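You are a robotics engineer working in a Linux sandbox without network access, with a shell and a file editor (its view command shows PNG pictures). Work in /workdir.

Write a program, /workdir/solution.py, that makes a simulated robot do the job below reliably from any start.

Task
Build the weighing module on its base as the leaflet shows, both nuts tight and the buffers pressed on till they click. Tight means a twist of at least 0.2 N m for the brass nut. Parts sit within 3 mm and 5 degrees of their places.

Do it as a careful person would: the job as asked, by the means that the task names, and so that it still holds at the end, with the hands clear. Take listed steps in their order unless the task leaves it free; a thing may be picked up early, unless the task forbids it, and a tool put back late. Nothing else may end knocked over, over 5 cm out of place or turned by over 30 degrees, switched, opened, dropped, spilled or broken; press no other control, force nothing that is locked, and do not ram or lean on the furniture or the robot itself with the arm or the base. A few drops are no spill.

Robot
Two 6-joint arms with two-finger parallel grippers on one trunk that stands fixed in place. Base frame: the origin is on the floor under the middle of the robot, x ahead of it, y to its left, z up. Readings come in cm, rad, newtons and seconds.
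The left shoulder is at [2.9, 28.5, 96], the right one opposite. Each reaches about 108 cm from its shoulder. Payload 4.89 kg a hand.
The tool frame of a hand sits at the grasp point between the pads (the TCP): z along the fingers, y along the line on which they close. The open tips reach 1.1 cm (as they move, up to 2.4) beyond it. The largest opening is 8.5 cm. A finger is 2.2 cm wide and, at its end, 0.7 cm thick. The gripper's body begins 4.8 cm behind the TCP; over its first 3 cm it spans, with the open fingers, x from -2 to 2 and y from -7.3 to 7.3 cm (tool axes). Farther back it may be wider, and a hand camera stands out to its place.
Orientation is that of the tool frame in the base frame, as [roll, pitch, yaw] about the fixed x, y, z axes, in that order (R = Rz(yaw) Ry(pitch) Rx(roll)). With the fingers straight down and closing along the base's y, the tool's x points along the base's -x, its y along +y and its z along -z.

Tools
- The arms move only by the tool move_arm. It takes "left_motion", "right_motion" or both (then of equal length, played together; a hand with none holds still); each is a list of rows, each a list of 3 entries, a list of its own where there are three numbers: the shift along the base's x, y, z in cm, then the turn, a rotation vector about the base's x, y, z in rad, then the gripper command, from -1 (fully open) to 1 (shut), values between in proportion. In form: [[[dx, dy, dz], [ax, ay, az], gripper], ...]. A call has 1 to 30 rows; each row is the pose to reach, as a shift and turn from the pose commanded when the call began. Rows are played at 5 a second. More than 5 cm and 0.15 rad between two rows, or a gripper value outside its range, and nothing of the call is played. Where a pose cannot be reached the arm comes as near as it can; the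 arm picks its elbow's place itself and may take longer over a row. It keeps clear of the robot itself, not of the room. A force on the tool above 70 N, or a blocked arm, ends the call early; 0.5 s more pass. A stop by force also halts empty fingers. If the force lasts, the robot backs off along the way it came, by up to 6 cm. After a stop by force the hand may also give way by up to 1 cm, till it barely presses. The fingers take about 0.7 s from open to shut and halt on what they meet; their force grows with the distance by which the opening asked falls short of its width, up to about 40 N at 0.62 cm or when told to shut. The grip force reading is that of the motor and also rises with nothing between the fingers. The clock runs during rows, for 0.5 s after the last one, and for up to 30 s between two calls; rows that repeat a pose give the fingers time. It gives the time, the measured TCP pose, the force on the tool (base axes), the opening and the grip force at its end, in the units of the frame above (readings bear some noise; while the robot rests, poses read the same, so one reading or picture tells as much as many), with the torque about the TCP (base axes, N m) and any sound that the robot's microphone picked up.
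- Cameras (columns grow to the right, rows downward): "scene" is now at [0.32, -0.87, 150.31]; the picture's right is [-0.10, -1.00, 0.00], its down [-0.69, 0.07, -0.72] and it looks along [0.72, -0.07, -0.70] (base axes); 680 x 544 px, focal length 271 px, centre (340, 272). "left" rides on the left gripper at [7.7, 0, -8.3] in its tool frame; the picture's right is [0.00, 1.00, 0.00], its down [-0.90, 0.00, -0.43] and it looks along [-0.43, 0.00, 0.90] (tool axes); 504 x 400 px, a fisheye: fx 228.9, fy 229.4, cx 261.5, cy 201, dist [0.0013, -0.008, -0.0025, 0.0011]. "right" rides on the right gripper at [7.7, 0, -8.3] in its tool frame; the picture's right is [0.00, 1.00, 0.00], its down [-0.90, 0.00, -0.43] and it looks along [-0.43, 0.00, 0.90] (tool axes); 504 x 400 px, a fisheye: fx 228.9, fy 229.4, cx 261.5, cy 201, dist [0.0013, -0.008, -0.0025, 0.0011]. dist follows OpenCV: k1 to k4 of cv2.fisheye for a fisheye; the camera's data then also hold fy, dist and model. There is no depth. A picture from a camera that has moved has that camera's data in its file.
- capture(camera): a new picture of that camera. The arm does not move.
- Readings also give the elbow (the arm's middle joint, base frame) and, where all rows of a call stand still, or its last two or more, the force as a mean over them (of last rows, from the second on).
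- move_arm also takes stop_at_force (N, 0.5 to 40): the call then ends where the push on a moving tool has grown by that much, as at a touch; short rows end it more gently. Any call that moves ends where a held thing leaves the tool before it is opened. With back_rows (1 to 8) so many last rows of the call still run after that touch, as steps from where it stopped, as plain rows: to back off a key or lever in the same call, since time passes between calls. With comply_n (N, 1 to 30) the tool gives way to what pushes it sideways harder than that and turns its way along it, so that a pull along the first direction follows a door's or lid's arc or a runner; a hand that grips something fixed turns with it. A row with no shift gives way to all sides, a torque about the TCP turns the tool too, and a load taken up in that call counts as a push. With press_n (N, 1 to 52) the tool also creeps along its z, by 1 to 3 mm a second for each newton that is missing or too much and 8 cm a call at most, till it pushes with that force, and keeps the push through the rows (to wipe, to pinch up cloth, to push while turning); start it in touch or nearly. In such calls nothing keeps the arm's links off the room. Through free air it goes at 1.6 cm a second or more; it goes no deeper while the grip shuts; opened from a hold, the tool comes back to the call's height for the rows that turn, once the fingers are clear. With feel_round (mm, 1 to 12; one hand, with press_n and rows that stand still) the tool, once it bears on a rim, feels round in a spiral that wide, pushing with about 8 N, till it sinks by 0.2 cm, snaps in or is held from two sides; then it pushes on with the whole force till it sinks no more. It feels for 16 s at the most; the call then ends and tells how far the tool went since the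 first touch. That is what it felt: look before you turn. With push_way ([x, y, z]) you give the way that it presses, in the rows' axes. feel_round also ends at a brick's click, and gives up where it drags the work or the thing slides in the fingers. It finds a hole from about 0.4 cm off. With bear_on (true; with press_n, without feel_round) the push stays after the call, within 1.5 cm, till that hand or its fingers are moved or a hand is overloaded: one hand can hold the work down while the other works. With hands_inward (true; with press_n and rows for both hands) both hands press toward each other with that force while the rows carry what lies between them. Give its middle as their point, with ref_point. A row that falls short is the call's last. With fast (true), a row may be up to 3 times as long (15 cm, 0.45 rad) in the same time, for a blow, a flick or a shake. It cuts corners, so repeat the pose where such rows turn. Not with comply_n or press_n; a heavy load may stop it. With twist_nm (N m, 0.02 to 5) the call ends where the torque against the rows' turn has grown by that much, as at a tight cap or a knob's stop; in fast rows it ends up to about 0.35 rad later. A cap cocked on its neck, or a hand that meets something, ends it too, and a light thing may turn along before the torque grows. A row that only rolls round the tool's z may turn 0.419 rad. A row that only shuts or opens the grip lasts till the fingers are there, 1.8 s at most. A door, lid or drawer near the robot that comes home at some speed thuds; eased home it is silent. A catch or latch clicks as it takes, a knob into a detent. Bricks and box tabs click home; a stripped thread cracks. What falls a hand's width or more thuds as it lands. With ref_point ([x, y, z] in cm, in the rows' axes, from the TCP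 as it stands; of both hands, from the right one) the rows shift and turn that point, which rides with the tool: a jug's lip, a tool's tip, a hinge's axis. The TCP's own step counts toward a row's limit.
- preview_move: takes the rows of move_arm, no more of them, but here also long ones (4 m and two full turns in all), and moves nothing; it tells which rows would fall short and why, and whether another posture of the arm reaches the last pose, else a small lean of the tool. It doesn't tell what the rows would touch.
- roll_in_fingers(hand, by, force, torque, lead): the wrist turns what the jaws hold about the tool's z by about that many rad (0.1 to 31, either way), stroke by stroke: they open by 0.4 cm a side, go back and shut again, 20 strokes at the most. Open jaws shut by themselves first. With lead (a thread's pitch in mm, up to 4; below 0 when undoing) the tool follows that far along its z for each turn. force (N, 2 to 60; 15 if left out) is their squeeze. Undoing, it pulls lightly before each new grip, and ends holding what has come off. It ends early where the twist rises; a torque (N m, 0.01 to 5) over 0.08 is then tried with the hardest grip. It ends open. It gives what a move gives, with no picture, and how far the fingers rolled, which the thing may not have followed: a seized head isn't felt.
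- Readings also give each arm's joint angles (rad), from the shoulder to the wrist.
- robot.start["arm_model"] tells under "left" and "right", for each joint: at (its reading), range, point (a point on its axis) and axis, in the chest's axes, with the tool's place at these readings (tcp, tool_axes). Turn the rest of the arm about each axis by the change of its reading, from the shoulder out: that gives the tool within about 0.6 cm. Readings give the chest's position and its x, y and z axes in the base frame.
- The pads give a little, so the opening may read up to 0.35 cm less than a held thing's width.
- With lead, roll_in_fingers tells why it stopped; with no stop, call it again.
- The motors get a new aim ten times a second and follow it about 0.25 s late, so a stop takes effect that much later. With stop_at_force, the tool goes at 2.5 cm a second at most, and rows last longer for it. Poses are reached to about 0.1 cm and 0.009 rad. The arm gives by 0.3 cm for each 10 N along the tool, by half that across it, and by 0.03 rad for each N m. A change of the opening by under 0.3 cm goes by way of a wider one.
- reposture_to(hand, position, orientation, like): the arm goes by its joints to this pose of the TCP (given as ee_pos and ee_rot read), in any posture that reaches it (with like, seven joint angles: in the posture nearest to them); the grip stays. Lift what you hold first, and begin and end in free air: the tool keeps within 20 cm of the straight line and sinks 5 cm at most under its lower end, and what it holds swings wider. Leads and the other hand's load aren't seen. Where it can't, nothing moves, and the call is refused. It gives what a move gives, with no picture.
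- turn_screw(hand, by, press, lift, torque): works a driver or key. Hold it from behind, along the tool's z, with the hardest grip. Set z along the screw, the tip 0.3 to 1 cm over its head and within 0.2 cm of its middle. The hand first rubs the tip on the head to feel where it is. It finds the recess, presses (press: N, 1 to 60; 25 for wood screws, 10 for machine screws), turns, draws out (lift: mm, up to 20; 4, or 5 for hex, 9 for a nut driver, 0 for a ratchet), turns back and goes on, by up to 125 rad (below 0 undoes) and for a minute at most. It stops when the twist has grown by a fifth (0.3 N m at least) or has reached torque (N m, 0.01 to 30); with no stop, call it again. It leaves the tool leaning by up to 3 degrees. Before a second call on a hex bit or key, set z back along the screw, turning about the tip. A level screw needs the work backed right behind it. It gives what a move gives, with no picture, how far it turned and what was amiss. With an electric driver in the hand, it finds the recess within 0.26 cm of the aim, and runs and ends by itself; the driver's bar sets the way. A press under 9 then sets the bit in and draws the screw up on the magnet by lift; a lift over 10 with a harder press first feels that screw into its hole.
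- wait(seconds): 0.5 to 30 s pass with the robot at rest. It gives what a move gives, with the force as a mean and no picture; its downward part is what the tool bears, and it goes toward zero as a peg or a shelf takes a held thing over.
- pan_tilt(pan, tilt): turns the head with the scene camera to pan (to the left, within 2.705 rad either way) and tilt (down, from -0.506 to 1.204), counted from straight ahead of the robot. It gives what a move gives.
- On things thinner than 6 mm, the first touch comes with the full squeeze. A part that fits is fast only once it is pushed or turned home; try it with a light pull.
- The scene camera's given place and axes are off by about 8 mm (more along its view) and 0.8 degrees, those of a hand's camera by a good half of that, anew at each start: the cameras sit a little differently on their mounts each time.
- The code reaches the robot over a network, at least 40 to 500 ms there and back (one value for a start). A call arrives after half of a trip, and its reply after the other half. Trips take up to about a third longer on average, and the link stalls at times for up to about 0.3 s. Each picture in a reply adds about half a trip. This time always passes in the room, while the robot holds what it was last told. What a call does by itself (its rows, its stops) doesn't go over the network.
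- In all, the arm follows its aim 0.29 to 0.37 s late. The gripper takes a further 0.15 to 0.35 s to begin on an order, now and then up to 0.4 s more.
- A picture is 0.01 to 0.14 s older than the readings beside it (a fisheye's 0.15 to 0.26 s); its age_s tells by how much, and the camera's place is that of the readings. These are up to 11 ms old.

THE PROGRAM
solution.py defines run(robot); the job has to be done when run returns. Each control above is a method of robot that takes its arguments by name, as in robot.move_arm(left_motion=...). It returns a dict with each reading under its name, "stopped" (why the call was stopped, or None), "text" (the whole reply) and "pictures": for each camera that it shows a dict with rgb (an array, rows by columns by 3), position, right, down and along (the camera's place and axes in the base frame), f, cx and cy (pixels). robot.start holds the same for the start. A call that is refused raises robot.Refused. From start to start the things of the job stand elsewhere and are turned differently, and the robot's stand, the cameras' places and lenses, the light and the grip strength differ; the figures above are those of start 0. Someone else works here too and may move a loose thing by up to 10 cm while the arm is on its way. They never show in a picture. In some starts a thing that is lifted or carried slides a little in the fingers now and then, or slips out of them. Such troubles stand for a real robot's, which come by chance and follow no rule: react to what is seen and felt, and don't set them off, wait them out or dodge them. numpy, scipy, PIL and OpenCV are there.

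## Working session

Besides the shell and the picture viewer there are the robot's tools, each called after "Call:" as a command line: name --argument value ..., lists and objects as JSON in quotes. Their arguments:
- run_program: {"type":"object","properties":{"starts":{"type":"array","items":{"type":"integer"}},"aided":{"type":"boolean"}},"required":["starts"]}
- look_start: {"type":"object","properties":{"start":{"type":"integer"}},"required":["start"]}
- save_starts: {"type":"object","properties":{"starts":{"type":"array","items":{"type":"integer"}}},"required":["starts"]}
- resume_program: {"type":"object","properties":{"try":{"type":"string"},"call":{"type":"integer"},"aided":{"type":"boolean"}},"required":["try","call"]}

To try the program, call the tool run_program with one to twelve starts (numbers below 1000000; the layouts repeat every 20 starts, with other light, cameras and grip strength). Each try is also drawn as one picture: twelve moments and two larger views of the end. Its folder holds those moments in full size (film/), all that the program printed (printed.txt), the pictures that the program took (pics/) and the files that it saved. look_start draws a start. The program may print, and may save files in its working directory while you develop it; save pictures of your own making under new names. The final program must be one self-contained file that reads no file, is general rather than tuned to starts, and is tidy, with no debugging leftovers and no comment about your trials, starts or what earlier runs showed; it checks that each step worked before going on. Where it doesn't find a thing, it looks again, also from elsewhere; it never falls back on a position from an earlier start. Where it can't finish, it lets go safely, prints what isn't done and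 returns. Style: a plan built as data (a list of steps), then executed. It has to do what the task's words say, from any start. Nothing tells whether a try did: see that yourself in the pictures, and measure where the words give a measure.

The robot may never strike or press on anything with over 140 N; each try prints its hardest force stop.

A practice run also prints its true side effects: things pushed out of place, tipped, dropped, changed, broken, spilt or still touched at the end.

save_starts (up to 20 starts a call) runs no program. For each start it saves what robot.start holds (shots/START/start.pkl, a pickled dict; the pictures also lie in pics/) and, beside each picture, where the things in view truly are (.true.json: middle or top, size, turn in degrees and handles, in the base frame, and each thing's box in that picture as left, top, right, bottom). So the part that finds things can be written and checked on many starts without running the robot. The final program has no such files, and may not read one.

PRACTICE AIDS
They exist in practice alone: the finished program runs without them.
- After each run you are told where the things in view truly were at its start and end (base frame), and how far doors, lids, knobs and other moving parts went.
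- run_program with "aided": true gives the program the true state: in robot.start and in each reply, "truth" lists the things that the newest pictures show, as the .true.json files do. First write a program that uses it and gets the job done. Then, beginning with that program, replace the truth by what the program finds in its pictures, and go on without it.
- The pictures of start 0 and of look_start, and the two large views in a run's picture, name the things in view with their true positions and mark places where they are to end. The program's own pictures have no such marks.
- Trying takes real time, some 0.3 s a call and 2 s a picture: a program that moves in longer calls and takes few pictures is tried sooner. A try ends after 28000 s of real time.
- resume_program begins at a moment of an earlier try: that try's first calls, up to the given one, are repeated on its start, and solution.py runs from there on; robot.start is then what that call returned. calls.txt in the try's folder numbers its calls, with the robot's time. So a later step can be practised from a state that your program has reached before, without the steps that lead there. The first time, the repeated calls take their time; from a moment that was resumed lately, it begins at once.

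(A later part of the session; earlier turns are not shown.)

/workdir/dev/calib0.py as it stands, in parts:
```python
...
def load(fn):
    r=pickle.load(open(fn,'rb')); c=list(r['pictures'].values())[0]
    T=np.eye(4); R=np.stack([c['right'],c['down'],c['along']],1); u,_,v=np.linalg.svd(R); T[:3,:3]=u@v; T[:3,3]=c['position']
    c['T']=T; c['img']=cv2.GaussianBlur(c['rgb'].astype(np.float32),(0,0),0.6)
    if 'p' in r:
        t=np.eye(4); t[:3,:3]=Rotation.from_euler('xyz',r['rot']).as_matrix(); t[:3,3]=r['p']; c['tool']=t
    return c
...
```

```bash
cd /workdir/dev; cat p4_arm.py p5_bench.py lib.py; cat ../solution.py
```

```text
# ----------------------------------------------------------------------------
# An arm
# ----------------------------------------------------------------------------


class Arm:
    ROW_SHIFT, ROW_TURN = 4.0, 0.14
    WRIST_LIMIT = 2.92

    def __init__(self, robot, name):
        self.robot, self.name, self.reply = robot, name, robot.start
        self.aim, self.grip, self.sounds = self.pose, -1.0, []
        self.camera = Camera(robot.start["pictures"][name], self.pose)
        model = robot.start["arm_model"][name]
        points, axes = np.array(model["point"]), np.array(model["axis"])

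        def link(a, b):
            return norm(np.cross(points[b] - points[a], axes[1]))

        self.shoulder = points[0] + robot.start["chest position"]
        self.span = link(1, 3) + link(3, 4)
        self.wrist_link = link(4, 6) if link(5, 6) < 1 else abs((points[6] - points[5]) @ axes[5])
        self.hand_length = norm(np.cross(np.array(model["tcp"]) - points[5], axes[5]))
        self.side_step = float((points[5] - points[0]) @ axes[1])

    def read(self, name):
        return self.reply[f"{self.name}_{name}"]

    @property
    def pose(self):
        return frame(self.read("ee_pos"), Rotation.from_euler("xyz", self.read("ee_rot")).as_rotvec())

    @property
    def opening(self):
        return self.read("grip_width")

    def posture(self, pose):
        """For a tool pose: the length left in the arm, the arm's heading and the wrist's roll."""
        fingers = pose[:3, 2]
        wrist = pose[:3, 3] - self.hand_length * fingers - self.shoulder
        heading = math.atan2(wrist[1], wrist[0]) - math.asin(self.side_step / max(math.hypot(*wrist[:2]), 20))
        across = np.array([-math.sin(heading), math.cos(heading), 0])
        outward = np.cross(fingers, across)
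        outward /= norm(outward)
        slack = self.span - norm(wrist - self.side_step * across - self.wrist_link * outward)
        return slack, heading, math.atan2(pose[:3, 1] @ -outward, pose[:3, 0] @ -outward)

    def reaches(self, pose, slack=0.7):
        left, _, roll = self.posture(pose)
        return left > slack and abs(roll) < self.WRIST_LIMIT

    def unwound(self, pose):
        """A tool pose as position, lean and the yaw that the wrist gets to without passing its stop."""
        axis = np.cross((0, 0, -1), pose[:3, 2])
        lean = axis / (norm(axis) + 1e-12) * math.acos(np.clip(-pose[2, 2], -1, 1))
        yaw = yaw_of(frame(turn=-lean) @ pose @ inverse(FINGERS_DOWN))
        _, heading, roll = self.posture(pose)
        return np.r_[pose[:3, 3], lean, heading + roll + wrap(yaw - heading - roll)]

    def path(self, start, goal, pace=1.0):
        """The poses of the rows from one tool pose to another."""
        a, b = self.unwound(start), self.unwound(goal)
        turn = math.hypot(norm(b[3:6] - a[3:6]), b[6] - a[6]) * 1.05
        count = math.ceil(max(norm(b[:3] - a[:3]) / (self.ROW_SHIFT * pace), turn / self.ROW_TURN, 1e-3))
        return [frame(p[:3], p[3:6]) @ flat(0, 0, 0, p[6]) @ FINGERS_DOWN for p in np.linspace(a, b, count + 1)[1:]]

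    def take(self, reply):
        self.reply = reply
        return reply

    def play(self, poses, **options):
        """Go through the poses, in as few calls as may be; a call that is stopped is the last."""
        while poses:
            batch, poses = poses[:20], poses[20:]
            rows = [[(pose[:3, 3] - self.aim[:3, 3]).tolist(), turn_between(self.aim, pose).tolist(), self.grip] for pose in batch]
            self.take(self.robot.move_arm(**{f"{self.name}_motion": rows}, **options))
            self.aim = batch[-1]
            off = self.pose[:3, 3] - self.aim[:3, 3]
            if self.reply["stopped"] or norm(off) > 0.3 or norm(turn_between(self.aim, self.pose)) > 0.025:
                self.aim = self.pose
            elif not options and not poses:
                self.aim = frame(0.3 * off + self.aim[:3, 3], Rotation.from_matrix(self.aim[:3, :3]).as_rotvec())
            if self.reply["stopped"]:
                break
        return self.reply

    def move(self, *goals, pace=1.0, **options):
        poses = []
        for start, goal in zip((self.aim,) + goals, goals):
            poses += self.path(start, goal, pace)
        return self.play(poses + [poses[-1]], **options)

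    def lift(self, height, **options):
        return self.move(shifted(self.aim, dz=height), **options)

    def set_opening(self, opening):
        """Ask for an opening (with the next move); 0 shuts the fingers."""
        self.grip = float(np.clip(1 - 2 * opening / FULL_OPENING, -1, 1))

    def work_fingers(self, opening):
        self.set_opening(opening)
        return self.play([self.aim] * 3)


# ----------------------------------------------------------------------------
# What stands on the bench, and where the gripper has room
# ----------------------------------------------------------------------------

WORK_AREA = (58.0, 112.0, -72.0, 34.0)     # the stretch in front of the robot that is searched
USUAL_BENCH_HEIGHT = 74.0                  # a first guess; the base's edges give the true one


def surface_points(shape, step=0.8):
    """Points all over the sides and underside of a shape's solids."""
    boxes = shape.boxes + [(np.array([x - r, y - r, z0]), np.array([x + r, y + r, z1])) for x, y, z0, z1, r, _ in shape.rounds]
    clouds = []
    for low, high in boxes:
        spans = [np.linspace(a, b, max(2, math.ceil((b - a) / step) + 1)) for a, b in zip(low, high)]
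        cloud = np.stack(np.meshgrid(*spans, indexing="ij"), -1).reshape(-1, 3)
        clouds.append(cloud[((cloud == low) | (cloud == high)).sum(1) >= 2])
    return np.vstack(clouds)


HAND_BODY = surface_points(
    Shape().box(-2, 2, -7.3, 7.3, -7.8, -4.8).box(-3.8, 3.8, -6.5, 6.5, -12, -7.8).box(-4, 4, -4, 4, -30, -12).box(3, 10, -2.2, 2.2, -12, -7), 1.3)


@functools.lru_cache(None)
def gripper_points(opening):
    return np.vstack([surface_points(finger_shape(opening)), HAND_BODY])


@functools.lru_cache(None)
def part_points(kind):
    return surface_points(kind.shape)


class Bench:
    MAP_STEP = 0.5
    MAP_AREA = (45.0, 130.0, -95.0, 50.0)

    def __init__(self):
        self.z = USUAL_BENCH_HEIGHT
        self.base, self.loose, self.built = None, [], []
        self.to_edge = self.to_tall = None

    @property
    def module(self):
        return [self.base] + self.built

    def points(self):
        return grid_points(*WORK_AREA, self.z, 1.0).reshape(-1, 3)

    def map_out(self, views):
        """Find the bench's edge, and whatever stands on it that is none of the parts."""
        points = grid_points(*self.MAP_AREA, self.z, self.MAP_STEP)
        bare, other = np.zeros(points.shape[:2], bool), np.zeros(points.shape[:2], bool)
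        for view in views:
            shown = view.shows(points.reshape(-1, 3), self.module + self.loose).reshape(bare.shape)
            shown &= np.linalg.norm(points - view.pose[:3, 3], axis=2) < 62
            tint = sample(view.tint("bench"), view.pixels(points))
            bare |= shown & (tint > 0.5)
            other |= shown & (tint < 0.5)
        _, labels = cv2.connectedComponents(cv2.morphologyEx(np.uint8(bare), cv2.MORPH_OPEN, np.ones((3, 3))))
        top = labels == 1 + np.bincount(labels.ravel())[1:].argmax()
        hull = cv2.fillConvexPoly(np.zeros(bare.shape, np.uint8), cv2.convexHull(cv2.findNonZero(np.uint8(top))), 1)
        self.to_edge = cv2.distanceTransform(hull, cv2.DIST_L2, 5) * self.MAP_STEP
        tall = cv2.morphologyEx(np.uint8(other & ~bare & (self.to_edge > 1.5)), cv2.MORPH_OPEN, np.ones((5, 5)))
        _, labels, stats, _ = cv2.connectedComponentsWithStats(tall)
        tall = (labels > 0) & (stats[labels, cv2.CC_STAT_AREA] * self.MAP_STEP ** 2 > 220)
        self.to_tall = cv2.distanceTransform(np.uint8(~tall), cv2.DIST_L2, 5) * self.MAP_STEP

    def look_up(self, chart, points):
        cells = np.rint((np.atleast_2d(points)[:, :2] - self.MAP_AREA[::2]) / self.MAP_STEP).astype(int)
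        cells = np.clip(cells, 0, np.array(chart.shape) - 1)
        return chart[cells[:, 0], cells[:, 1]]

    def is_free(self, points, margin, but=()):
        """Whether the points keep `margin` from all that stands on the bench."""
        if self.to_tall is not None:
            leaning_back = 0.2 * (points[:, 2] - self.z)
            if (self.look_up(self.to_tall, points - leaning_back[:, None] * (1, 0, 0)) < margin + 0.5).any():
                return False
        for part in self.module + self.loose:
            if part in but:
                continue
            size, centre = norm(part.kind.high - part.kind.middle) + margin, part.centre
            near = points[(np.abs(points[:, :2] - centre[:2]) < size).all(1) & (points[:, 2] < centre[2] + size)]
            if len(near) and part.kind.shape.shelters(apply(inverse(part.pose), near), margin).any():
                return False
        return True

    def room(self, tool, opening, but=()):
        """Roughly how far the gripper stays from everything else; 0 if it does not fit."""
        points = apply(tool, gripper_points(round(opening, 1)))
        if points[:, 2].min() < self.z + 0.02:
            return 0.0
        return next((margin for margin in (1.0, 0.5, 0.2) if self.is_free(points, margin, but)), 0.0)

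    def add_sightings(self, view, region):
        """Bring the list of loose parts up to date with a picture of that region."""
        seen = []
        for kind in LOOSE_KINDS:
            found = detect(view, kind, self.z, region, self.module)
            seen += [part for part in found if not any(covers(other, part.centre) for other in seen + [self.base])]
        kept = [part for part in self.loose
                if not any(covers(new, part.centre) or covers(part, new.centre) for new in seen) and not self.is_gone(view, part)]
        self.loose = kept + seen
        return seen

    def is_gone(self, view, part):
        """Whether the picture shows bare bench where the part was."""
        points = part.centre + np.array([[0, 0, 0], [0.5, 0, 0], [-0.5, 0, 0], [0, 0.5, 0], [0, -0.5, 0]])
        return view.shows(points).all() and sample(view.tint("bench"), view.pixels(points)).mean() > 0.6


def covers(part, point):
    local = apply(inverse(part.pose), point)
    if part.kind is PAN or part.kind is CARRIER:
        local[2] = 0.2
    return bool(part.kind.shape.shelters(local[None] * (1, 1, 0), 0.3)[0]) and distance(part.centre, point) < part.kind.radius + 1


def region_about(point, half):
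    return point[0] - half, point[0] + half, point[1] - half, point[1] + half


import glob,pickle,json,time,sys
for _f in sorted(glob.glob('/workdir/dev/p[0-9]_*.py')): exec(compile(open(_f).read(),_f,'exec'))
np.set_printoptions(precision=3,suppress=True,linewidth=170)
BP=grid_points(62,104,-60,24,74,1.0).reshape(-1,3)
def tool_of(r,h): return frame(r[h+'_ee_pos'],Rotation.from_euler('xyz',r[h+'_ee_rot']).as_rotvec())
def draw(view,parts,z=2,crop=True,pad=10):
    im=cv2.resize(np.clip(view.image*[130,150,140],0,255).astype(np.uint8)[:,:,::-1],None,fx=z,fy=z,interpolation=cv2.INTER_CUBIC); U=[]
    for p in parts:
        e=expected_edges(view,p.kind.shape,p.pose,()); U.append(e.pixels)
        for u in e.pixels: cv2.circle(im,(int((u[0]+.5)*z),int((u[1]+.5)*z)),1 if z>2 else 0,(0,255,255),-1)
    if crop and U and len(np.vstack(U)):
        U=np.vstack(U); lo=np.maximum(U.min(0)-pad,0)*z; hi=(U.max(0)+pad)*z; im=im[int(lo[1]):int(hi[1]),int(lo[0]):int(hi[0])]
    return im[::-1,::-1]
def sheet(ims,cols,fn='/workdir/v/z.png'):
    h=max(i.shape[0] for i in ims); w=max(i.shape[1] for i in ims)
    out=np.zeros((h*((len(ims)+cols-1)//cols),w*cols,3),np.uint8)
    for k,i in enumerate(ims): out[k//cols*h:k//cols*h+i.shape[0],k%cols*w:k%cols*w+i.shape[1]]=i if i.ndim==3 else i[...,None]
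    cv2.imwrite(fn,out)
import numpy as np, cv2, pickle
from scipy.spatial.transform import Rotation as Rot
def rpy(r): return Rot.from_euler('xyz', r).as_matrix()
DOWN=np.array([[-1,0,0],[0,1,0],[0,0,-1.]])
def Rz(a): return Rot.from_rotvec([0,0,a]).as_matrix()
def Ry(a): return Rot.from_rotvec([0,a,0]).as_matrix()
def Rx(a): return Rot.from_rotvec([a,0,0]).as_matrix()
class Bot:
    def __init__(s,robot):
        s.r=robot; s.last=robot.start
        s.p={h:np.array(robot.start[h+'_ee_pos']) for h in('left','right')}
        s.R={h:rpy(robot.start[h+'_ee_rot']) for h in('left','right')}
        s.g={'left':-1,'right':-1}
        s.n=0
    def go(s,h,p,R=None,g=None,step=4.0,**kw):
        p=np.array(p,float); R=s.R[h] if R is None else R
        if g is not None: s.g[h]=g
        d=p-s.p[h]; rv=Rot.from_matrix(R@s.R[h].T).as_rotvec()
        n=int(max(1,np.ceil(np.linalg.norm(d)/step),np.ceil(np.linalg.norm(rv)/0.14)))
        rows=[[list(map(float,d*(i+1)/n)),list(map(float,rv*(i+1)/n)),s.g[h]] for i in range(n)]
        rows+= [rows[-1]]*min(2,30-n)
        s.last=s.r.move_arm(**{h+'_motion':rows},**kw)
        s.p[h]=p; s.R[h]=R
        print('go',h,np.round(p,2),'->',s.last[h+'_ee_pos'],s.last[h+'_ee_rot'],s.last['stopped'],s.last['time'],list(s.last.get('pictures',{})))
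        return s.last
    def snap(s,h,name):
        r=s.r.capture(camera=h)
        pickle.dump({k:v for k,v in r.items()},open(name+'.pkl','wb'))
        cv2.imwrite(name+'.png',r['pictures'][h]['rgb'][:,:,::-1])
        return r
CAM=np.array([7.7,0,-8.3]); AL=np.array([-0.43,0,0.9])
def view(b,h,target,dist,yaw,tilt,name,via=True):
    R=Rz(yaw)@Ry(-tilt)@DOWN
    d=R@np.array([-0.25,0,0.968])
    p=np.array(target)-d*dist-R@CAM
    if via: b.go(h,[b.p[h][0],b.p[h][1],max(b.p[h][2],86)])
    rv=Rot.from_matrix(R@b.R[h].T).as_rotvec()
    if via: b.go(h,[p[0],p[1],max(p[2],86)],R)
    r=b.go(h,p,R)
    if np.linalg.norm(np.array(r[h+'_ee_pos'])-p)>0.3: b.p[h]=np.array(r[h+'_ee_pos'])
    b.r.wait(seconds=0.5)
    r=b.snap(h,name)
    pickle.dump({'pictures':r['pictures'],'p':b.last[h+'_ee_pos'],'rot':b.last[h+'_ee_rot'],'keys':list(r)},open(name+'.pkl','wb'))
def run(robot):
    b=Bot(robot)
    b.go('left',[60,28,105],DOWN)
    b.go('right',[80,-20,90],DOWN)
    for d in [0.02,0.02,0.02,0.05,0.05,0.1,0.1,-0.02,-0.02,-0.05,-0.1,0,0,0]:
        r=robot.move_arm(right_motion=[[[d,0,0],[0,0,0],-1]]*2)
        print(d,r['right_ee_pos'],r['right_ee_rot'],r['time'])
    b.p['right']=b.p['right']+[0.17,0,0]
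    for g in [-0.8,-0.5,-0.2,0,0.2,0.4,0.6,0.8,0.9,1.0,0.5,-1]:
        r=robot.move_arm(right_motion=[[[0,0,0],[0,0,0],g]])
        r=robot.wait(seconds=0.5)
        print(g,r['right_ee_pos'],r['right_grip_width'],r['right_gripper_force'],r['time'])
        if g in(0,0.4,1.0,-0.5): b.snap('right','g%+.1f'%g)
    k=0
    for yaw,tilt,dist in [(0,0,22),(0.8,0,20),(1.57,0,20),(-0.8,0,20),(-1.57,0,20),(-2.3,0,20),(0,0.4,20),(0.6,0.4,22),(-0.8,0.4,20),(0,-0.2,20)]:
        view(b,'right',[82,-11,75],dist,yaw,tilt,'cal%d'%k,via=False); k+=1
    k=0
    for yaw,tilt in [(0,0.5),(-1.0,0.4),(1.0,0.4),(0,0)]:
        view(b,'right',[85.2,-4.5,77],13.5,yaw,tilt,'pins%d'%k); k+=1
    for name,t,dist in [('spacer',[73.4,-0.3,74.5],12.5),('nut',[69.9,-18.9,74.8],12.5),('buf',[65.1,-32.4,75.5],12.5),('pan',[80.4,-41.2,75],15)]:
        for k,(yaw,tilt) in enumerate([(0,0),(1.2,0.1),(-1.2,0.1),(0,0.5)]):
            view(b,'right',t,dist+tilt*3,yaw,tilt,name+'%d'%k)
    b.go('right',[65,-40,95],DOWN)
    for k,(yaw,tilt) in enumerate([(0,0),(0.9,0),(-0.7,0.1),(-0.7,0.6),(-2.2,0.2),(2.4,0.4)]):
        if k==5: b.go('left',[74,14,92],DOWN)
        view(b,'left',[74.1,14,76.5],15.5,yaw,tilt,'cell%d'%k)
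    b.go('left',[74,14,92],DOWN)
    for k,(yaw,tilt) in enumerate([(0,0.35),(-0.7,0.4),(0.3,0.6),(-0.3,0.7)]):
        view(b,'left',[99.1,19.9,75],16,yaw,tilt,'carr%d'%k,via=False)
```

```bash
cd /workdir; cat shots/0/pics/*scene*.true.json | head -c 5000; echo; ls shots/0 shots/0/pics runs runs/004_start0; cat dev/t3.py dev/t2.py dev/t1.py tools_list.py
```

```text
{"time_s": 0.0, "things": [{"name": "spacer block", "centre": [85.7, 14.9, 74.5], "size": [4.4, 3.0, 1.0], "yaw": 116.0, "tilt": 0, "foot_top_z": [74.0, 75.0], "box": [274, 258, 287, 268]}, {"name": "load cell", "centre": [74.1, 14.0, 76.5], "size": [13.4, 3.0, 5.1], "yaw": -130.0, "tilt": 0, "foot_top_z": [74.0, 79.1], "box": [265, 271, 297, 294]}, {"name": "spacer block", "centre": [73.4, -0.3, 74.5], "size": [4.4, 3.0, 1.0], "yaw": -56.0, "tilt": 0, "foot_top_z": [74.0, 75.0], "box": [312, 276, 326, 287]}, {"name": "pan carrier", "centre": [99.1, 19.9, 74.9], "size": [11.6, 10.8, 1.9], "yaw": 83.0, "tilt": 0, "foot_top_z": [74.0, 75.9], "box": [255, 235, 286, 252]}, {"name": "weighing pan", "centre": [80.4, -41.2, 75.0], "size": [14.0, 12.0, 2.0], "yaw": -178.0, "tilt": 0, "foot_top_z": [74.0, 76.0], "box": [399, 248, 439, 277]}, {"name": "brass nut", "centre": [74.5, -30.4, 74.8], "size": [2.7, 2.7, 1.6], "yaw": -87.0, "tilt": 0, "foot_top_z": [74.0, 75.6], "box": [392, 270, 399, 277]}, {"name": "brass nut", "centre": [69.9, -18.9, 74.8], "size": [2.7, 2.7, 1.6], "yaw": -58.0, "tilt": 0, "foot_top_z": [74.0, 75.6], "box": [365, 280, 372, 288]}, {"name": "pan buffer", "centre": [94.8, 5.8, 75.5], "size": [1.8, 1.8, 3.1], "yaw": 69.0, "tilt": 0, "foot_top_z": [74.0, 77.1]}, {"name": "pan buffer", "centre": [75.8, -7.5, 75.5], "size": [1.8, 1.8, 3.1], "yaw": -76.0, "tilt": 0, "foot_top_z": [74.0, 77.1]},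 {"name": "pan buffer", "centre": [67.9, -10.2, 75.5], "size": [1.8, 1.8, 3.1], "yaw": -147.0, "tilt": 0, "foot_top_z": [74.0, 77.1], "box": [344, 285, 349, 293]}, {"name": "pan buffer", "centre": [65.1, -32.4, 75.5], "size": [1.8, 1.8, 3.1], "yaw": 86.0, "tilt": 0, "foot_top_z": [74.0, 77.1], "box": [404, 287, 410, 295]}, {"name": "module base", "centre": [85.2, -11.0, 76.7], "size": [21.0, 13.0, 5.5], "yaw": -90.0, "tilt": 0, "foot_top_z": [74.0, 79.5], "box": [317, 247, 371, 272]}, {"name": "white plug", "centre": [70.1, -65.0, 74.7], "size": [1.4, 1.4, 5.0], "yaw": -90.0, "tilt": 90, "foot_top_z": [74.0, 75.4], "box": [480, 273, 492, 278]}]}
runs:
002_start2
003_start0
004_start0

runs/004_start0:
buf0.pkl
buf0.png
buf1.pkl
buf1.png
buf2.pkl
buf2.png
buf3.pkl
buf3.png
cal0.pkl
cal0.png
cal1.pkl
cal1.png
cal2.pkl
cal2.png
cal3.pkl
cal3.png
cal4.pkl
cal4.png
cal5.pkl
cal5.png
cal6.pkl
cal6.png
cal7.pkl
cal7.png
cal8.pkl
cal8.png
cal9.pkl
cal9.png
calls.txt
carr0.pkl
carr0.png
carr1.pkl
carr1.png
carr2.pkl
carr2.png
carr3.pkl
carr3.png
cell0.pkl
cell0.png
cell1.pkl
cell1.png
cell2.pkl
cell2.png
cell3.pkl
cell3.png
cell4.pkl
cell4.png
cell5.pkl
cell5.png
film
film.png
g+0.0.pkl
g+0.0.png
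g+0.4.pkl
g+0.4.png
g+1.0.pkl
g+1.0.png
g-0.5.pkl
g-0.5.png
nut0.pkl
nut0.png
nut1.pkl
nut1.png
nut2.pkl
nut2.png
nut3.pkl
nut3.png
pan0.pkl
pan0.png
pan1.pkl
pan1.png
pan2.pkl
pan2.png
pan3.pkl
pan3.png
pics
pins0.pkl
pins0.png
pins1.pkl
pins1.png
pins2.pkl
pins2.png
pins3.pkl
pins3.png
printed.txt
solution.py
spacer0.pkl
spacer0.png
spacer1.pkl
spacer1.png
spacer2.pkl
spacer2.png
spacer3.pkl
spacer3.png

shots/0:
pics
start.pkl

shots/0/pics:
000_left.json
000_left.png
000_left.true.json
000_right.json
000_right.png
000_right.true.json
000_scene.json
000_scene.png
000_scene.true.json
exec(open('/workdir/dev/lib.py').read())
import re
CAM=np.array([7.7,0,-8.3])
M=frame((7.68,0,-8.32)); M[:3,:3]=Rotation.from_matrix([[0,-0.9028,-0.4300],[1,0,0],[0,-0.4300,0.9028]]).as_matrix()
V=[('cal%d'%k,[82,-11,75],d,y,t) for k,(y,t,d) in enumerate([(0,0,22),(0.8,0,20),(1.57,0,20),(-0.8,0,20),(-1.57,0,20),(-2.3,0,20),(0,0.4,20),(0.6,0.4,22),(-0.8,0.4,20),(0,-0.2,20)])]
V+=[('pins%d'%k,[85.2,-4.5,77],13.5,y,t) for k,(y,t) in enumerate([(0,0.5),(-1.0,0.4),(1.0,0.4),(0,0)])]
for name,t,dist in [('spacer',[73.4,-0.3,74.5],12.5),('nut',[69.9,-18.9,74.8],12.5),('buf',[65.1,-32.4,75.5],12.5),('pan',[80.4,-41.2,75],15)]:
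    V+=[(name+str(k),t,dist+ti*3,y,ti) for k,(y,ti) in enumerate([(0,0),(1.2,0.1),(-1.2,0.1),(0,0.5)])]
A=[];B=[];C=[];Dd=[]
for n,t,d,y,ti in V:
    R=tool_pose((0,0,0),y,ti)[:3,:3]; p=np.array(t)-R@[-0.25,0,0.968]*d-R@CAM
    r=pickle.load(open(f'/workdir/runs/004_start0/{n}.pkl','rb')); T=picture_pose(r['pictures']['right'])@inverse(M)
    A.append(T[:3,3]-p); B.append(np.array(r['p'])-p)
    C.append(turn_between(tool_pose(p,y,ti),T)); Dd.append(turn_between(tool_pose(p,y,ti),frame(turn=Rotation.from_euler('xyz',r['rot']).as_rotvec())))
A=np.array(A);B=np.array(B)
np.set_printoptions(precision=4)
print('cam-cmd',A.mean(0),A.std(0)); print('read-cmd',B.mean(0),B.std(0)); print('read-cam',(B-A).mean(0),(B-A).std(0))
print(np.mean(C,0),np.std(C,0),np.mean(Dd,0),np.std(Dd,0)); print(np.c_[A,B].round(2)[:14])
exec(open('/workdir/dev/lib.py').read())
class R: start=pickle.load(open('/workdir/shots/2/start.pkl','rb'))
for h in('left','right'):
    a=Arm(R,h); print(a.shoulder,a.span,a.wrist_link,a.hand_length,a.side_step,a.posture(a.pose),R.start[h+'_joint angles'])
    print(a.camera.mount, a.unwound(a.pose))
    for y in(1,2.5,-2.9): print(a.posture(tool_pose((70,0,80),y,0.3)),a.unwound(tool_pose((70,0,80),y,0.3)))
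print(Arm(R,'left').posture(tool_pose((93.63,18.56,89.98))))
print(len(gripper_points(4.0)))
exec(open('/workdir/dev/lib.py').read())
import collections
S=collections.defaultdict(list); t0=time.time()
for s in range(20):
    st=pickle.load(open(f'/workdir/shots/{s}/start.pkl','rb'))
    for h in('left','right'):
        cam=Camera(st['pictures'][h],tool_of(st,h)); v=View(st['pictures'][h],cam,8.5,BP)
        T=json.load(open(f'/workdir/shots/{s}/pics/000_{h}.true.json'))['things']
        y=v.pose[1,3]; reg=(58,95,max(y-22,-60),min(y+22,28))
        for k in LOOSE_KINDS:
            D=detect(v,k,74,reg); tr=[t for t in T if t['name']==k.name]
            for p in D:
                t=min(tr,key=lambda t:distance(t['centre'],p.centre)) if tr else None
                d=distance(t['centre'],p.centre) if t else 99
                if d>2: print('false',s,h,k.name,p.centre,round(p.score,2))
                else:
                    S[k.name].append(p.score)
                    e=wrap(yaw_of(p.pose)-np.radians(t['yaw']),k.period) if k.period else 0
                    if abs(e)>0.1: print('yaw',s,h,k.name,e,p.score)
            for t in tr:
                c=t['centre']
                if reg[0]+k.radius<c[0]<reg[1]-k.radius and reg[2]+k.radius<c[1]<reg[3]-k.radius and not any(distance(c,p.centre)<2 for p in D):
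                    P=flat(c[0],c[1],74,np.radians(t['yaw'])); sc,sh=agreement(v,k,fit_standing([v],k,P))
                    if sh>0.8: print('miss',s,h,k.name,c,round(sc,2),round(sh,2))
for k,v in S.items(): print(k,len(v),np.percentile(v,[0,10,50,90]))
print(time.time()-t0)
import json,pickle
for s in range(20):
    d=json.load(open(f'shots/{s}/pics/000_scene.true.json'))['things']
    names={}
    al=[]
    for c in ['scene','left','right']:
        for t in json.load(open(f'shots/{s}/pics/000_{c}.true.json'))['things']:
            k=(t['name'],tuple(t['centre']))
            if k not in names: names[k]=t
    st=pickle.load(open(f'shots/{s}/start.pkl','rb'))
    print('== start',s, st['left_ee_pos'],st['right_ee_pos'],st['head pan, tilt'], st['pictures']['scene']['f'], st['pictures']['left']['f'],st['pictures']['right']['f'])
    for k,t in sorted(names.items()):
        print('   ',t['name'],t['centre'],t['size'],t['yaw'],t['tilt'],t['foot_top_z'])
```

View /workdir/start0/pics/000_scene.png

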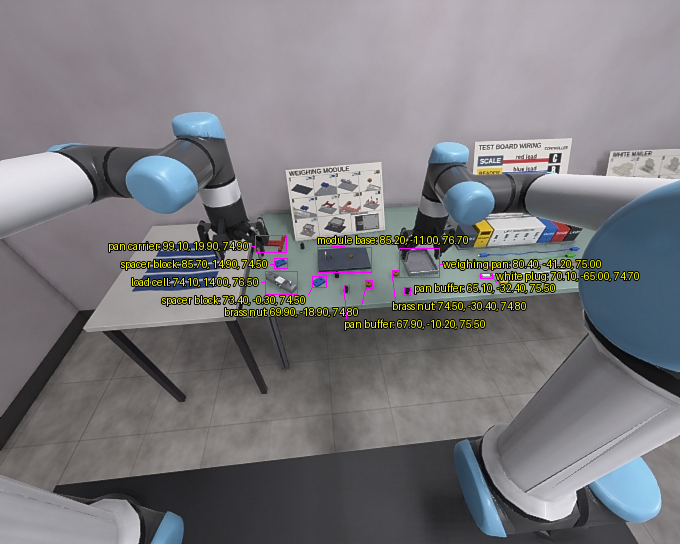

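```bash
cd /workdir; cat > dev/layouts.py <<'E'
import json,pickle
def layout(s):
    names={}
    for c in ['scene','left','right']:
        for t in json.load(open(f'/workdir/shots/{s}/pics/000_{c}.true.json'))['things']:
            names.setdefault((t['name'],tuple(t['centre'])),t)
    return [t for k,t in sorted(names.items())]
if __name__=='__main__':
    ab={'spacer block':'S','load cell':'C','pan carrier':'H','weighing pan':'P','brass nut':'N','pan buffer':'b','module base':'BASE'}
    for s in range(20):
        print(s,' '.join('%s(%.0f,%.0f%s)'%(ab[t['name']],*t['centre'][:2],',%d'%t['yaw'] if ab[t['name']] in 'SCHP' else '') for t in layout(s) if t['name'] in ab))
E
python dev/layouts.py; cat runs/004_start0/calls.txt | head -20
```

```text
0 N(70,-19) N(74,-30) C(74,14,-130) BASE(85,-11) b(65,-32) b(68,-10) b(76,-8) b(95,6) H(99,20,83) S(73,-0,-56) S(86,15,116) P(80,-41,-178)
1 N(68,-3) N(99,-34) C(70,13,124) b(65,-40) b(69,-35) b(78,-24) b(87,-47) H(88,16,10) S(71,-14,-115) S(95,-21,96) P(88,-32,-87)
2 N(82,-50) N(97,-14) C(69,11,-86) BASE(85,-11) b(68,-31) b(72,-21) b(72,-26) b(79,-39) H(88,13,-26) S(65,-1,11) S(71,-9,-132) P(92,-36,18)
3 N(68,-19) N(96,-18) C(70,12,120) BASE(85,-16) b(68,-41) b(74,-9) b(95,-43) b(100,-10) H(83,4,98) S(69,-1,-139) S(92,13,103) P(83,-44,167)
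4 N(72,-46) N(93,-54) C(76,9,114) BASE(85,-11) b(70,-11) b(73,-5) b(74,-24) b(76,-34) H(94,19,-162) S(67,-1,124) S(93,5,176) P(91,-33,-72)
5 N(71,-22) N(77,-45) C(69,2,132) BASE(85,-11) b(64,-37) b(72,-38) b(77,-35) b(95,-24) H(91,12,27) S(74,13,64) S(98,-7,129) P(93,-36,-22)
6 N(74,-28) N(78,-50) C(74,-16,100) b(66,-40) b(69,-28) b(78,-41) b(97,-16) H(89,4,124) S(72,15,-84) S(72,0,-9) P(96,-49,-146)
7 N(67,-41) N(96,-8) C(74,7,94) BASE(85,-11) b(68,-25) b(69,-17) b(77,-43) b(90,-24) H(91,10,-82) S(69,-12,1) S(70,-30,149) P(87,-41,95)
8 N(66,-38) N(74,-47) C(69,-19,-23) BASE(85,-16) b(70,-30) b(86,-55) b(94,-1) b(99,-14) H(85,10,161) S(68,9,-163) S(74,-6,124) P(90,-39,-153)
9 N(67,-38) N(74,-10) C(75,12,-106) b(66,-28) b(72,-4) b(82,-44) b(89,-45) H(91,10,-90) S(72,-22,171) S(91,20,-44) P(87,-33,178)
10 N(81,-28) N(98,-34) C(72,2,-101) b(66,-22) b(66,-6) b(75,-18) b(76,-26) H(91,12,34) S(86,24,-154) S(96,0,179) P(86,-41,-69)
11 N(72,-20) N(96,-19) C(67,-9,58) b(69,-41) b(76,-51) b(78,-42) b(80,-37) H(82,6,51) S(78,20,10) S(98,-6,166) P(92,-43,-123)
12 N(73,-29) N(75,-21) C(74,18,142) b(80,-30) b(81,-18) b(90,-25) b(105,-26) H(98,18,134) S(76,-10,97) S(84,12,2) P(83,-45,-44)
13 N(75,-30) N(88,-42) C(77,8,-81) b(78,-45) b(80,-27) b(83,-38) b(103,-24) H(95,-0,118) S(70,-10,156) S(74,-18,-41) P(82,-58,50)
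14 N(66,-22) N(77,-37) C(70,-7,-106) b(72,-54) b(75,3) b(78,-30) b(95,-28) H(87,10,168) S(69,14,-127) S(75,8,88) P(97,-40,124)
15 N(70,-36) N(79,-47) C(74,8,-143) BASE(85,-11) b(65,-20) b(67,-30) b(79,-30) b(92,-47) H(93,16,147) S(69,19,-34) S(99,-4,52) P(93,-33,-108)
16 N(72,-31) N(75,-20) C(73,15,-172) b(69,-20) b(78,-37) b(83,-26) b(86,-31) H(91,15,172) S(70,-3,102) S(96,1,36) P(98,-44,-163)
17 N(74,-2) N(76,-42) C(69,14,27) BASE(85,-11) b(65,-6) b(72,-11) b(76,-54) b(91,-32) H(95,15,64) S(82,16,86) S(96,-10,-65) P(78,-30,177)
18 N(77,-35) N(84,-27) C(79,8,-131) BASE(85,-11) b(65,-25) b(69,-1) b(71,-37) b(76,-39) H(94,17,80) S(81,22,-54) S(96,0,163) P(92,-45,120)
19 N(77,-28) N(97,-7) C(73,17,-72) BASE(85,-11) b(65,-12) b(72,-42) b(79,-42) b(81,-29) H(91,12,-6) S(68,3,-104) S(70,-14,49) P(93,-39,-64)
1 1.9 s move_arm
2 4.5 s move_arm
3 5.8 s move_arm
4 7.0 s move_arm
5 8.2 s move_arm
6 9.5 s move_arm
7 10.7 s move_arm
8 11.9 s move_arm
9 13.1 s move_arm
10 14.3 s move_arm
11 15.6 s move_arm
12 16.8 s move_arm
13 18.0 s move_arm
14 19.2 s move_arm
15 20.5 s move_arm
16 21.7 s move_arm
17 23.1 s move_arm
18 24.3 s wait
19 25.8 s move_arm
20 27.0 s wait
```

```bash
cd /workdir; df -h . | tail -1; ls runs/004_start0/pics | head -4; cat runs/004_start0/pics/$(ls runs/004_start0/pics | grep json | head -1); head -c 1500 runs/004_start0/printed.txt; cat dev/c4.py | head -45; python dev/t2.py
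```

```text
/dev/vda        252G  1.5G   80G   2% /
000_left.json
000_left.png
000_right.json
000_right.png
{"position": [45.59, 17.52, 115.2], "right": [-0.0002, 1.0, 0.001], "down": [0.9019, -0.0003, 0.4318], "along": [0.4318, 0.001, -0.9019], "f": 228.9, "cx": 261.5, "cy": 201.0, "fy": 229.4, "dist": [0.0013, -0.008, -0.0025, 0.0011], "model": "fisheye", "age_s": 0.226}go left [ 60.  28. 105.] -> [59.95, 27.97, 105.01] [-3.141, 0.0, 3.141] None 1.9 []
go right [ 80. -20.  90.] -> [79.94, -20.02, 89.97] [-3.142, 0.0, 3.141] None 4.5 []
0.02 [80.03, -20.06, 90.0] [-3.142, 0.0, 3.141] 5.8
0.02 [80.03, -20.05, 90.01] [-3.142, 0.0, 3.141] 7.0
0.02 [80.03, -20.06, 90.01] [-3.142, 0.0, 3.141] 8.2
0.05 [80.15, -20.06, 90.0] [-3.142, 0.0, 3.141] 9.5
0.05 [80.14, -20.06, 90.01] [-3.142, 0.0, 3.141] 10.7
0.1 [80.24, -19.95, 90.0] [-3.142, 0.0, 3.141] 11.9
0.1 [80.34, -20.0, 90.01] [-3.142, 0.0, 3.141] 13.1
-0.02 [80.34, -20.0, 90.01] [-3.142, 0.0, 3.141] 14.3
-0.02 [80.34, -20.0, 90.01] [-3.142, 0.0, 3.141] 15.6
-0.05 [80.34, -20.0, 90.01] [-3.142, 0.0, 3.141] 16.8
-0.1 [80.23, -19.94, 89.99] [-3.142, 0.0, 3.141] 18.0
0 [80.23, -19.95, 89.99] [-3.142, 0.0, 3.141] 19.2
0 [80.23, -19.95, 89.99] [-3.142, 0.0, 3.141] 20.5
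0 [80.23, -19.95, 89.99] [-3.142, 0.0, 3.141] 21.7
-0.8 [80.23, -19.95, 89.99] 7.72 0.1 24.3
-0.5 [80.23, -19.95, 89.99] 6.4 0.0 27.0
-0.2 [80.23, -19.95, 89.99] 5.15 0.1 29.7
0 [80.23, -19.95, 89.99] 4.2 0.1 32.4
0.2 [80.23, -19.95, 89.99] 3.42 0.0 35.3
0.4 [80.13, -19.97, 90.01] 2.52 0.0 38.0
0.6 [80.24, -19.96, 90.01] 1.71 0.0 40.7
0.8 [80.14, -19.97, 89.99] 0.81 0.1 43.4
0.9 [80.14, -19.97, 89.99] 0.47 0.0 46.4
1.0 [80.13, -19.97, 89.99] 0.0 32.1 49.0
0.5 [80.14, -19.97, 89.99] 2.08 0.1 52.0
-1 [80.14, -19.97, 89.99] 8.52 0.1 55.1
go right [ 84.2 -11.   88. ] -> [84.21, -10.95, 88.1] [-3.142, 0.0, 3.141] None 56.9 []
go right [83.88 from calib0 import *
np.set_printoptions(precision=3,suppress=True,linewidth=150)
L=lambda n,k:[load(f'/workdir/runs/004_start0/{n}{i}.pkl') for i in range(k)]
D=frame([0.3036,0.1309,-0.3337],[0.0001,0.0081,-0.0084]); Z=(0,0,0,0)
out=[]
def run(name,cs,model,p0,d0,ds,rads=(4,3,2,1.5),ps=(1,1,.05,.1),z=3,show=(0,3)):
    x,e=fit(cs,lambda x,c:(model(x[4:]),inverse(c['T']@D)@flat(*x[:4]),Z),list(p0)+list(d0),list(ps)+list(ds),rads=rads)
    print(name,x[:4],x[4:],e[4:])
    out.extend(overlay(cs[i],model(x[4:]),inverse(cs[i]['T']@D)@flat(*x[:4]),z=z,pad=6) for i in show)
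def pins(d):
    s=Shape()
    s.round(d[0],d[5],0,d[2]-0.15,d[4]).round(d[1],d[5],0,d[3]-0.15,d[4]).circle(d[0],d[5],d[2],0.17).circle(d[1],d[5],d[3],0.17).circle(d[0],d[5],0,d[4]).circle(d[1],d[5],0,d[4])
    return s
run('pins',L('pins',4),pins,[85.266,-11.017,75.335,-1.5715],[-7.2,-5.0,4.2,2.4,0.3,0],[.5,.5,.3,.5,.05,.1],ps=[1e-4]*4,z=5,show=(0,1),rads=(5,4,3,2,1.5))
def buf(d):
    s=Shape().round(0,0,0,d[0],d[1]).circle(0,0,0,d[1]).circle(0,0,d[0],d[1]).round(0,0,d[0],3.1,d[2],d[3]).circle(0,0,3.1,d[3]); s.sil=True
    return s
run('buf',L('buf',4),buf,[65.1,-32.4,74.03,0],[2.1,0.9,0.52,0.2],[.3,.05,.1,.1],z=6,show=(2,3))
def nut(d):
    s=Shape().round(0,0,d[3],d[0],d[1]).circle(0,0,d[3],d[1]).circle(0,0,d[0],d[1]).circle(0,0,d[0],d[2])
    return s
run('nut',L('nut',4),nut,[69.9,-18.9,74.03,0],[1.6,1.33,0.3,.4],[.1,.05,.05,.2],z=6,show=(0,3))


def hexa(d):
    s=Shape(); C=[(d[0]+d[2]*np.cos(a+d[3]),d[4]+d[2]*np.sin(a+d[3])) for a in np.arange(6)*np.pi/3]
    for a,b in zip(C,C[1:]+C[:1]):
        a=np.array(a);b=np.array(b); t=np.array([.3,.5,.7])[:,None]; s._add(np.c_[a+t*(b-a),[d[1]]*3],np.tile(np.r_[(b-a)/d[2],0],(3,1)))
    return s
run('hex',L('cal',10),hexa,[85.266,-11.017,75.335,-1.5715],[3.5,0.9,0.69,np.pi/6,0],[.5,.3,.1,.3,.1],ps=[1e-4]*4,z=5,show=(0,),rads=(5,4,3,2,1.5))
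sheet(out[:2]+out[5:],4,'/workdir/v/z.png')
MOUNT=np.eye(4); MOUNT[:3,:]=[[0,-0.9020,-0.4318,7.67],[1,0,0,-0.0],[0,-0.4318,0.9020,-8.32]]
ims=[]
for n,w in [('cal0',8.52),('g-0.5',6.4),('g+0.0',4.2),('g+0.4',2.52),('g+1.0',0.0)]:
    c=load(f'/workdir/runs/004_start0/{n}.pkl')
    tip=1.1+5.7*(np.sqrt(1-((w/2-0.55)/5.7)**2)-np.sqrt(1-(3.71/5.7)**2))*0.95
    s=Shape()
    for k in(-1,1): s.prism([(-1.1,k*w/2),(1.1,k*w/2),(1.1,k*(w/2+.7)),(-1.1,k*(w/2+.7))],tip-3.75,tip)
    print(w,tip)
    im=overlay(c,s,inverse(MOUNT@D),z=2,pad=22); ims.append(im)
sheet(ims,3,'/workdir/v/z2.png')
[ 6.01 42.   96.  ] 81.70250025040575 10.011047000000005 24.210491172675905 -13.399751000000006 (16.167245698117725, -0.40791034696593975, 0.40850306457769614) [0.408, 0.534, 0.0, 1.281, 1.815, 1.571, 0.408]
[[ 0.    -0.903 -0.43   7.72 ]
 [ 1.     0.    -0.    -0.   ]
 [ 0.    -0.43   0.903 -8.31 ]
 [ 0.     0.     0.     1.   ]] [64.64   2.08  98.93   0.001  0.     0.     0.001]
(15.577724034643879, -0.4989052787382464, 1.4955566459518381) [70.     0.    80.     0.252 -0.162  0.     1.   ]
(7.995728929893801, -0.4252062156195693, 2.9345909694327323) [70.    0.   80.    0.18  0.24  0.    2.5 ]
(10.277958968232667, -0.3515140038048642, -2.5694763763855626) [70.     0.    80.    -0.072  0.291  0.    -2.9  ]
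[  6.01 -42.    96.  ] 81.69572805743105 9.998384999999997 24.210145905869823 13.398696 (33.34695874213632, -0.21782572452299925, 0.2182331080537888) [-0.218, -0.037, 0.0, 1.878, 1.841, 1.571, -0.218]
[[ 0.    -0.903 -0.43   7.63 ]
 [ 1.    -0.     0.001  0.028]
 [-0.001 -0.43   0.903 -8.33 ]
 [ 0.     0.     0.     1.   ]] [ 54.03  -38.92  103.82   -0.001  -0.     -0.      0.   ]
(22.44062927451455, 0.34684672155670776, 0.6312401047507706) [70.     0.    80.     0.252 -0.162  0.     1.   ]
(12.841800210136185, 0.32605172429244805, 2.1954614094495755) [70.    0.   80.    0.18  0.24  0.    2.5 ]
(8.325906485114686, 0.3907457741561932, 2.9990092584047043) [70.     0.    80.    -0.072  0.291  0.     3.383]
(-0.041980716910032356, -0.11311987228386805, 0.11311987228386805)
516
```

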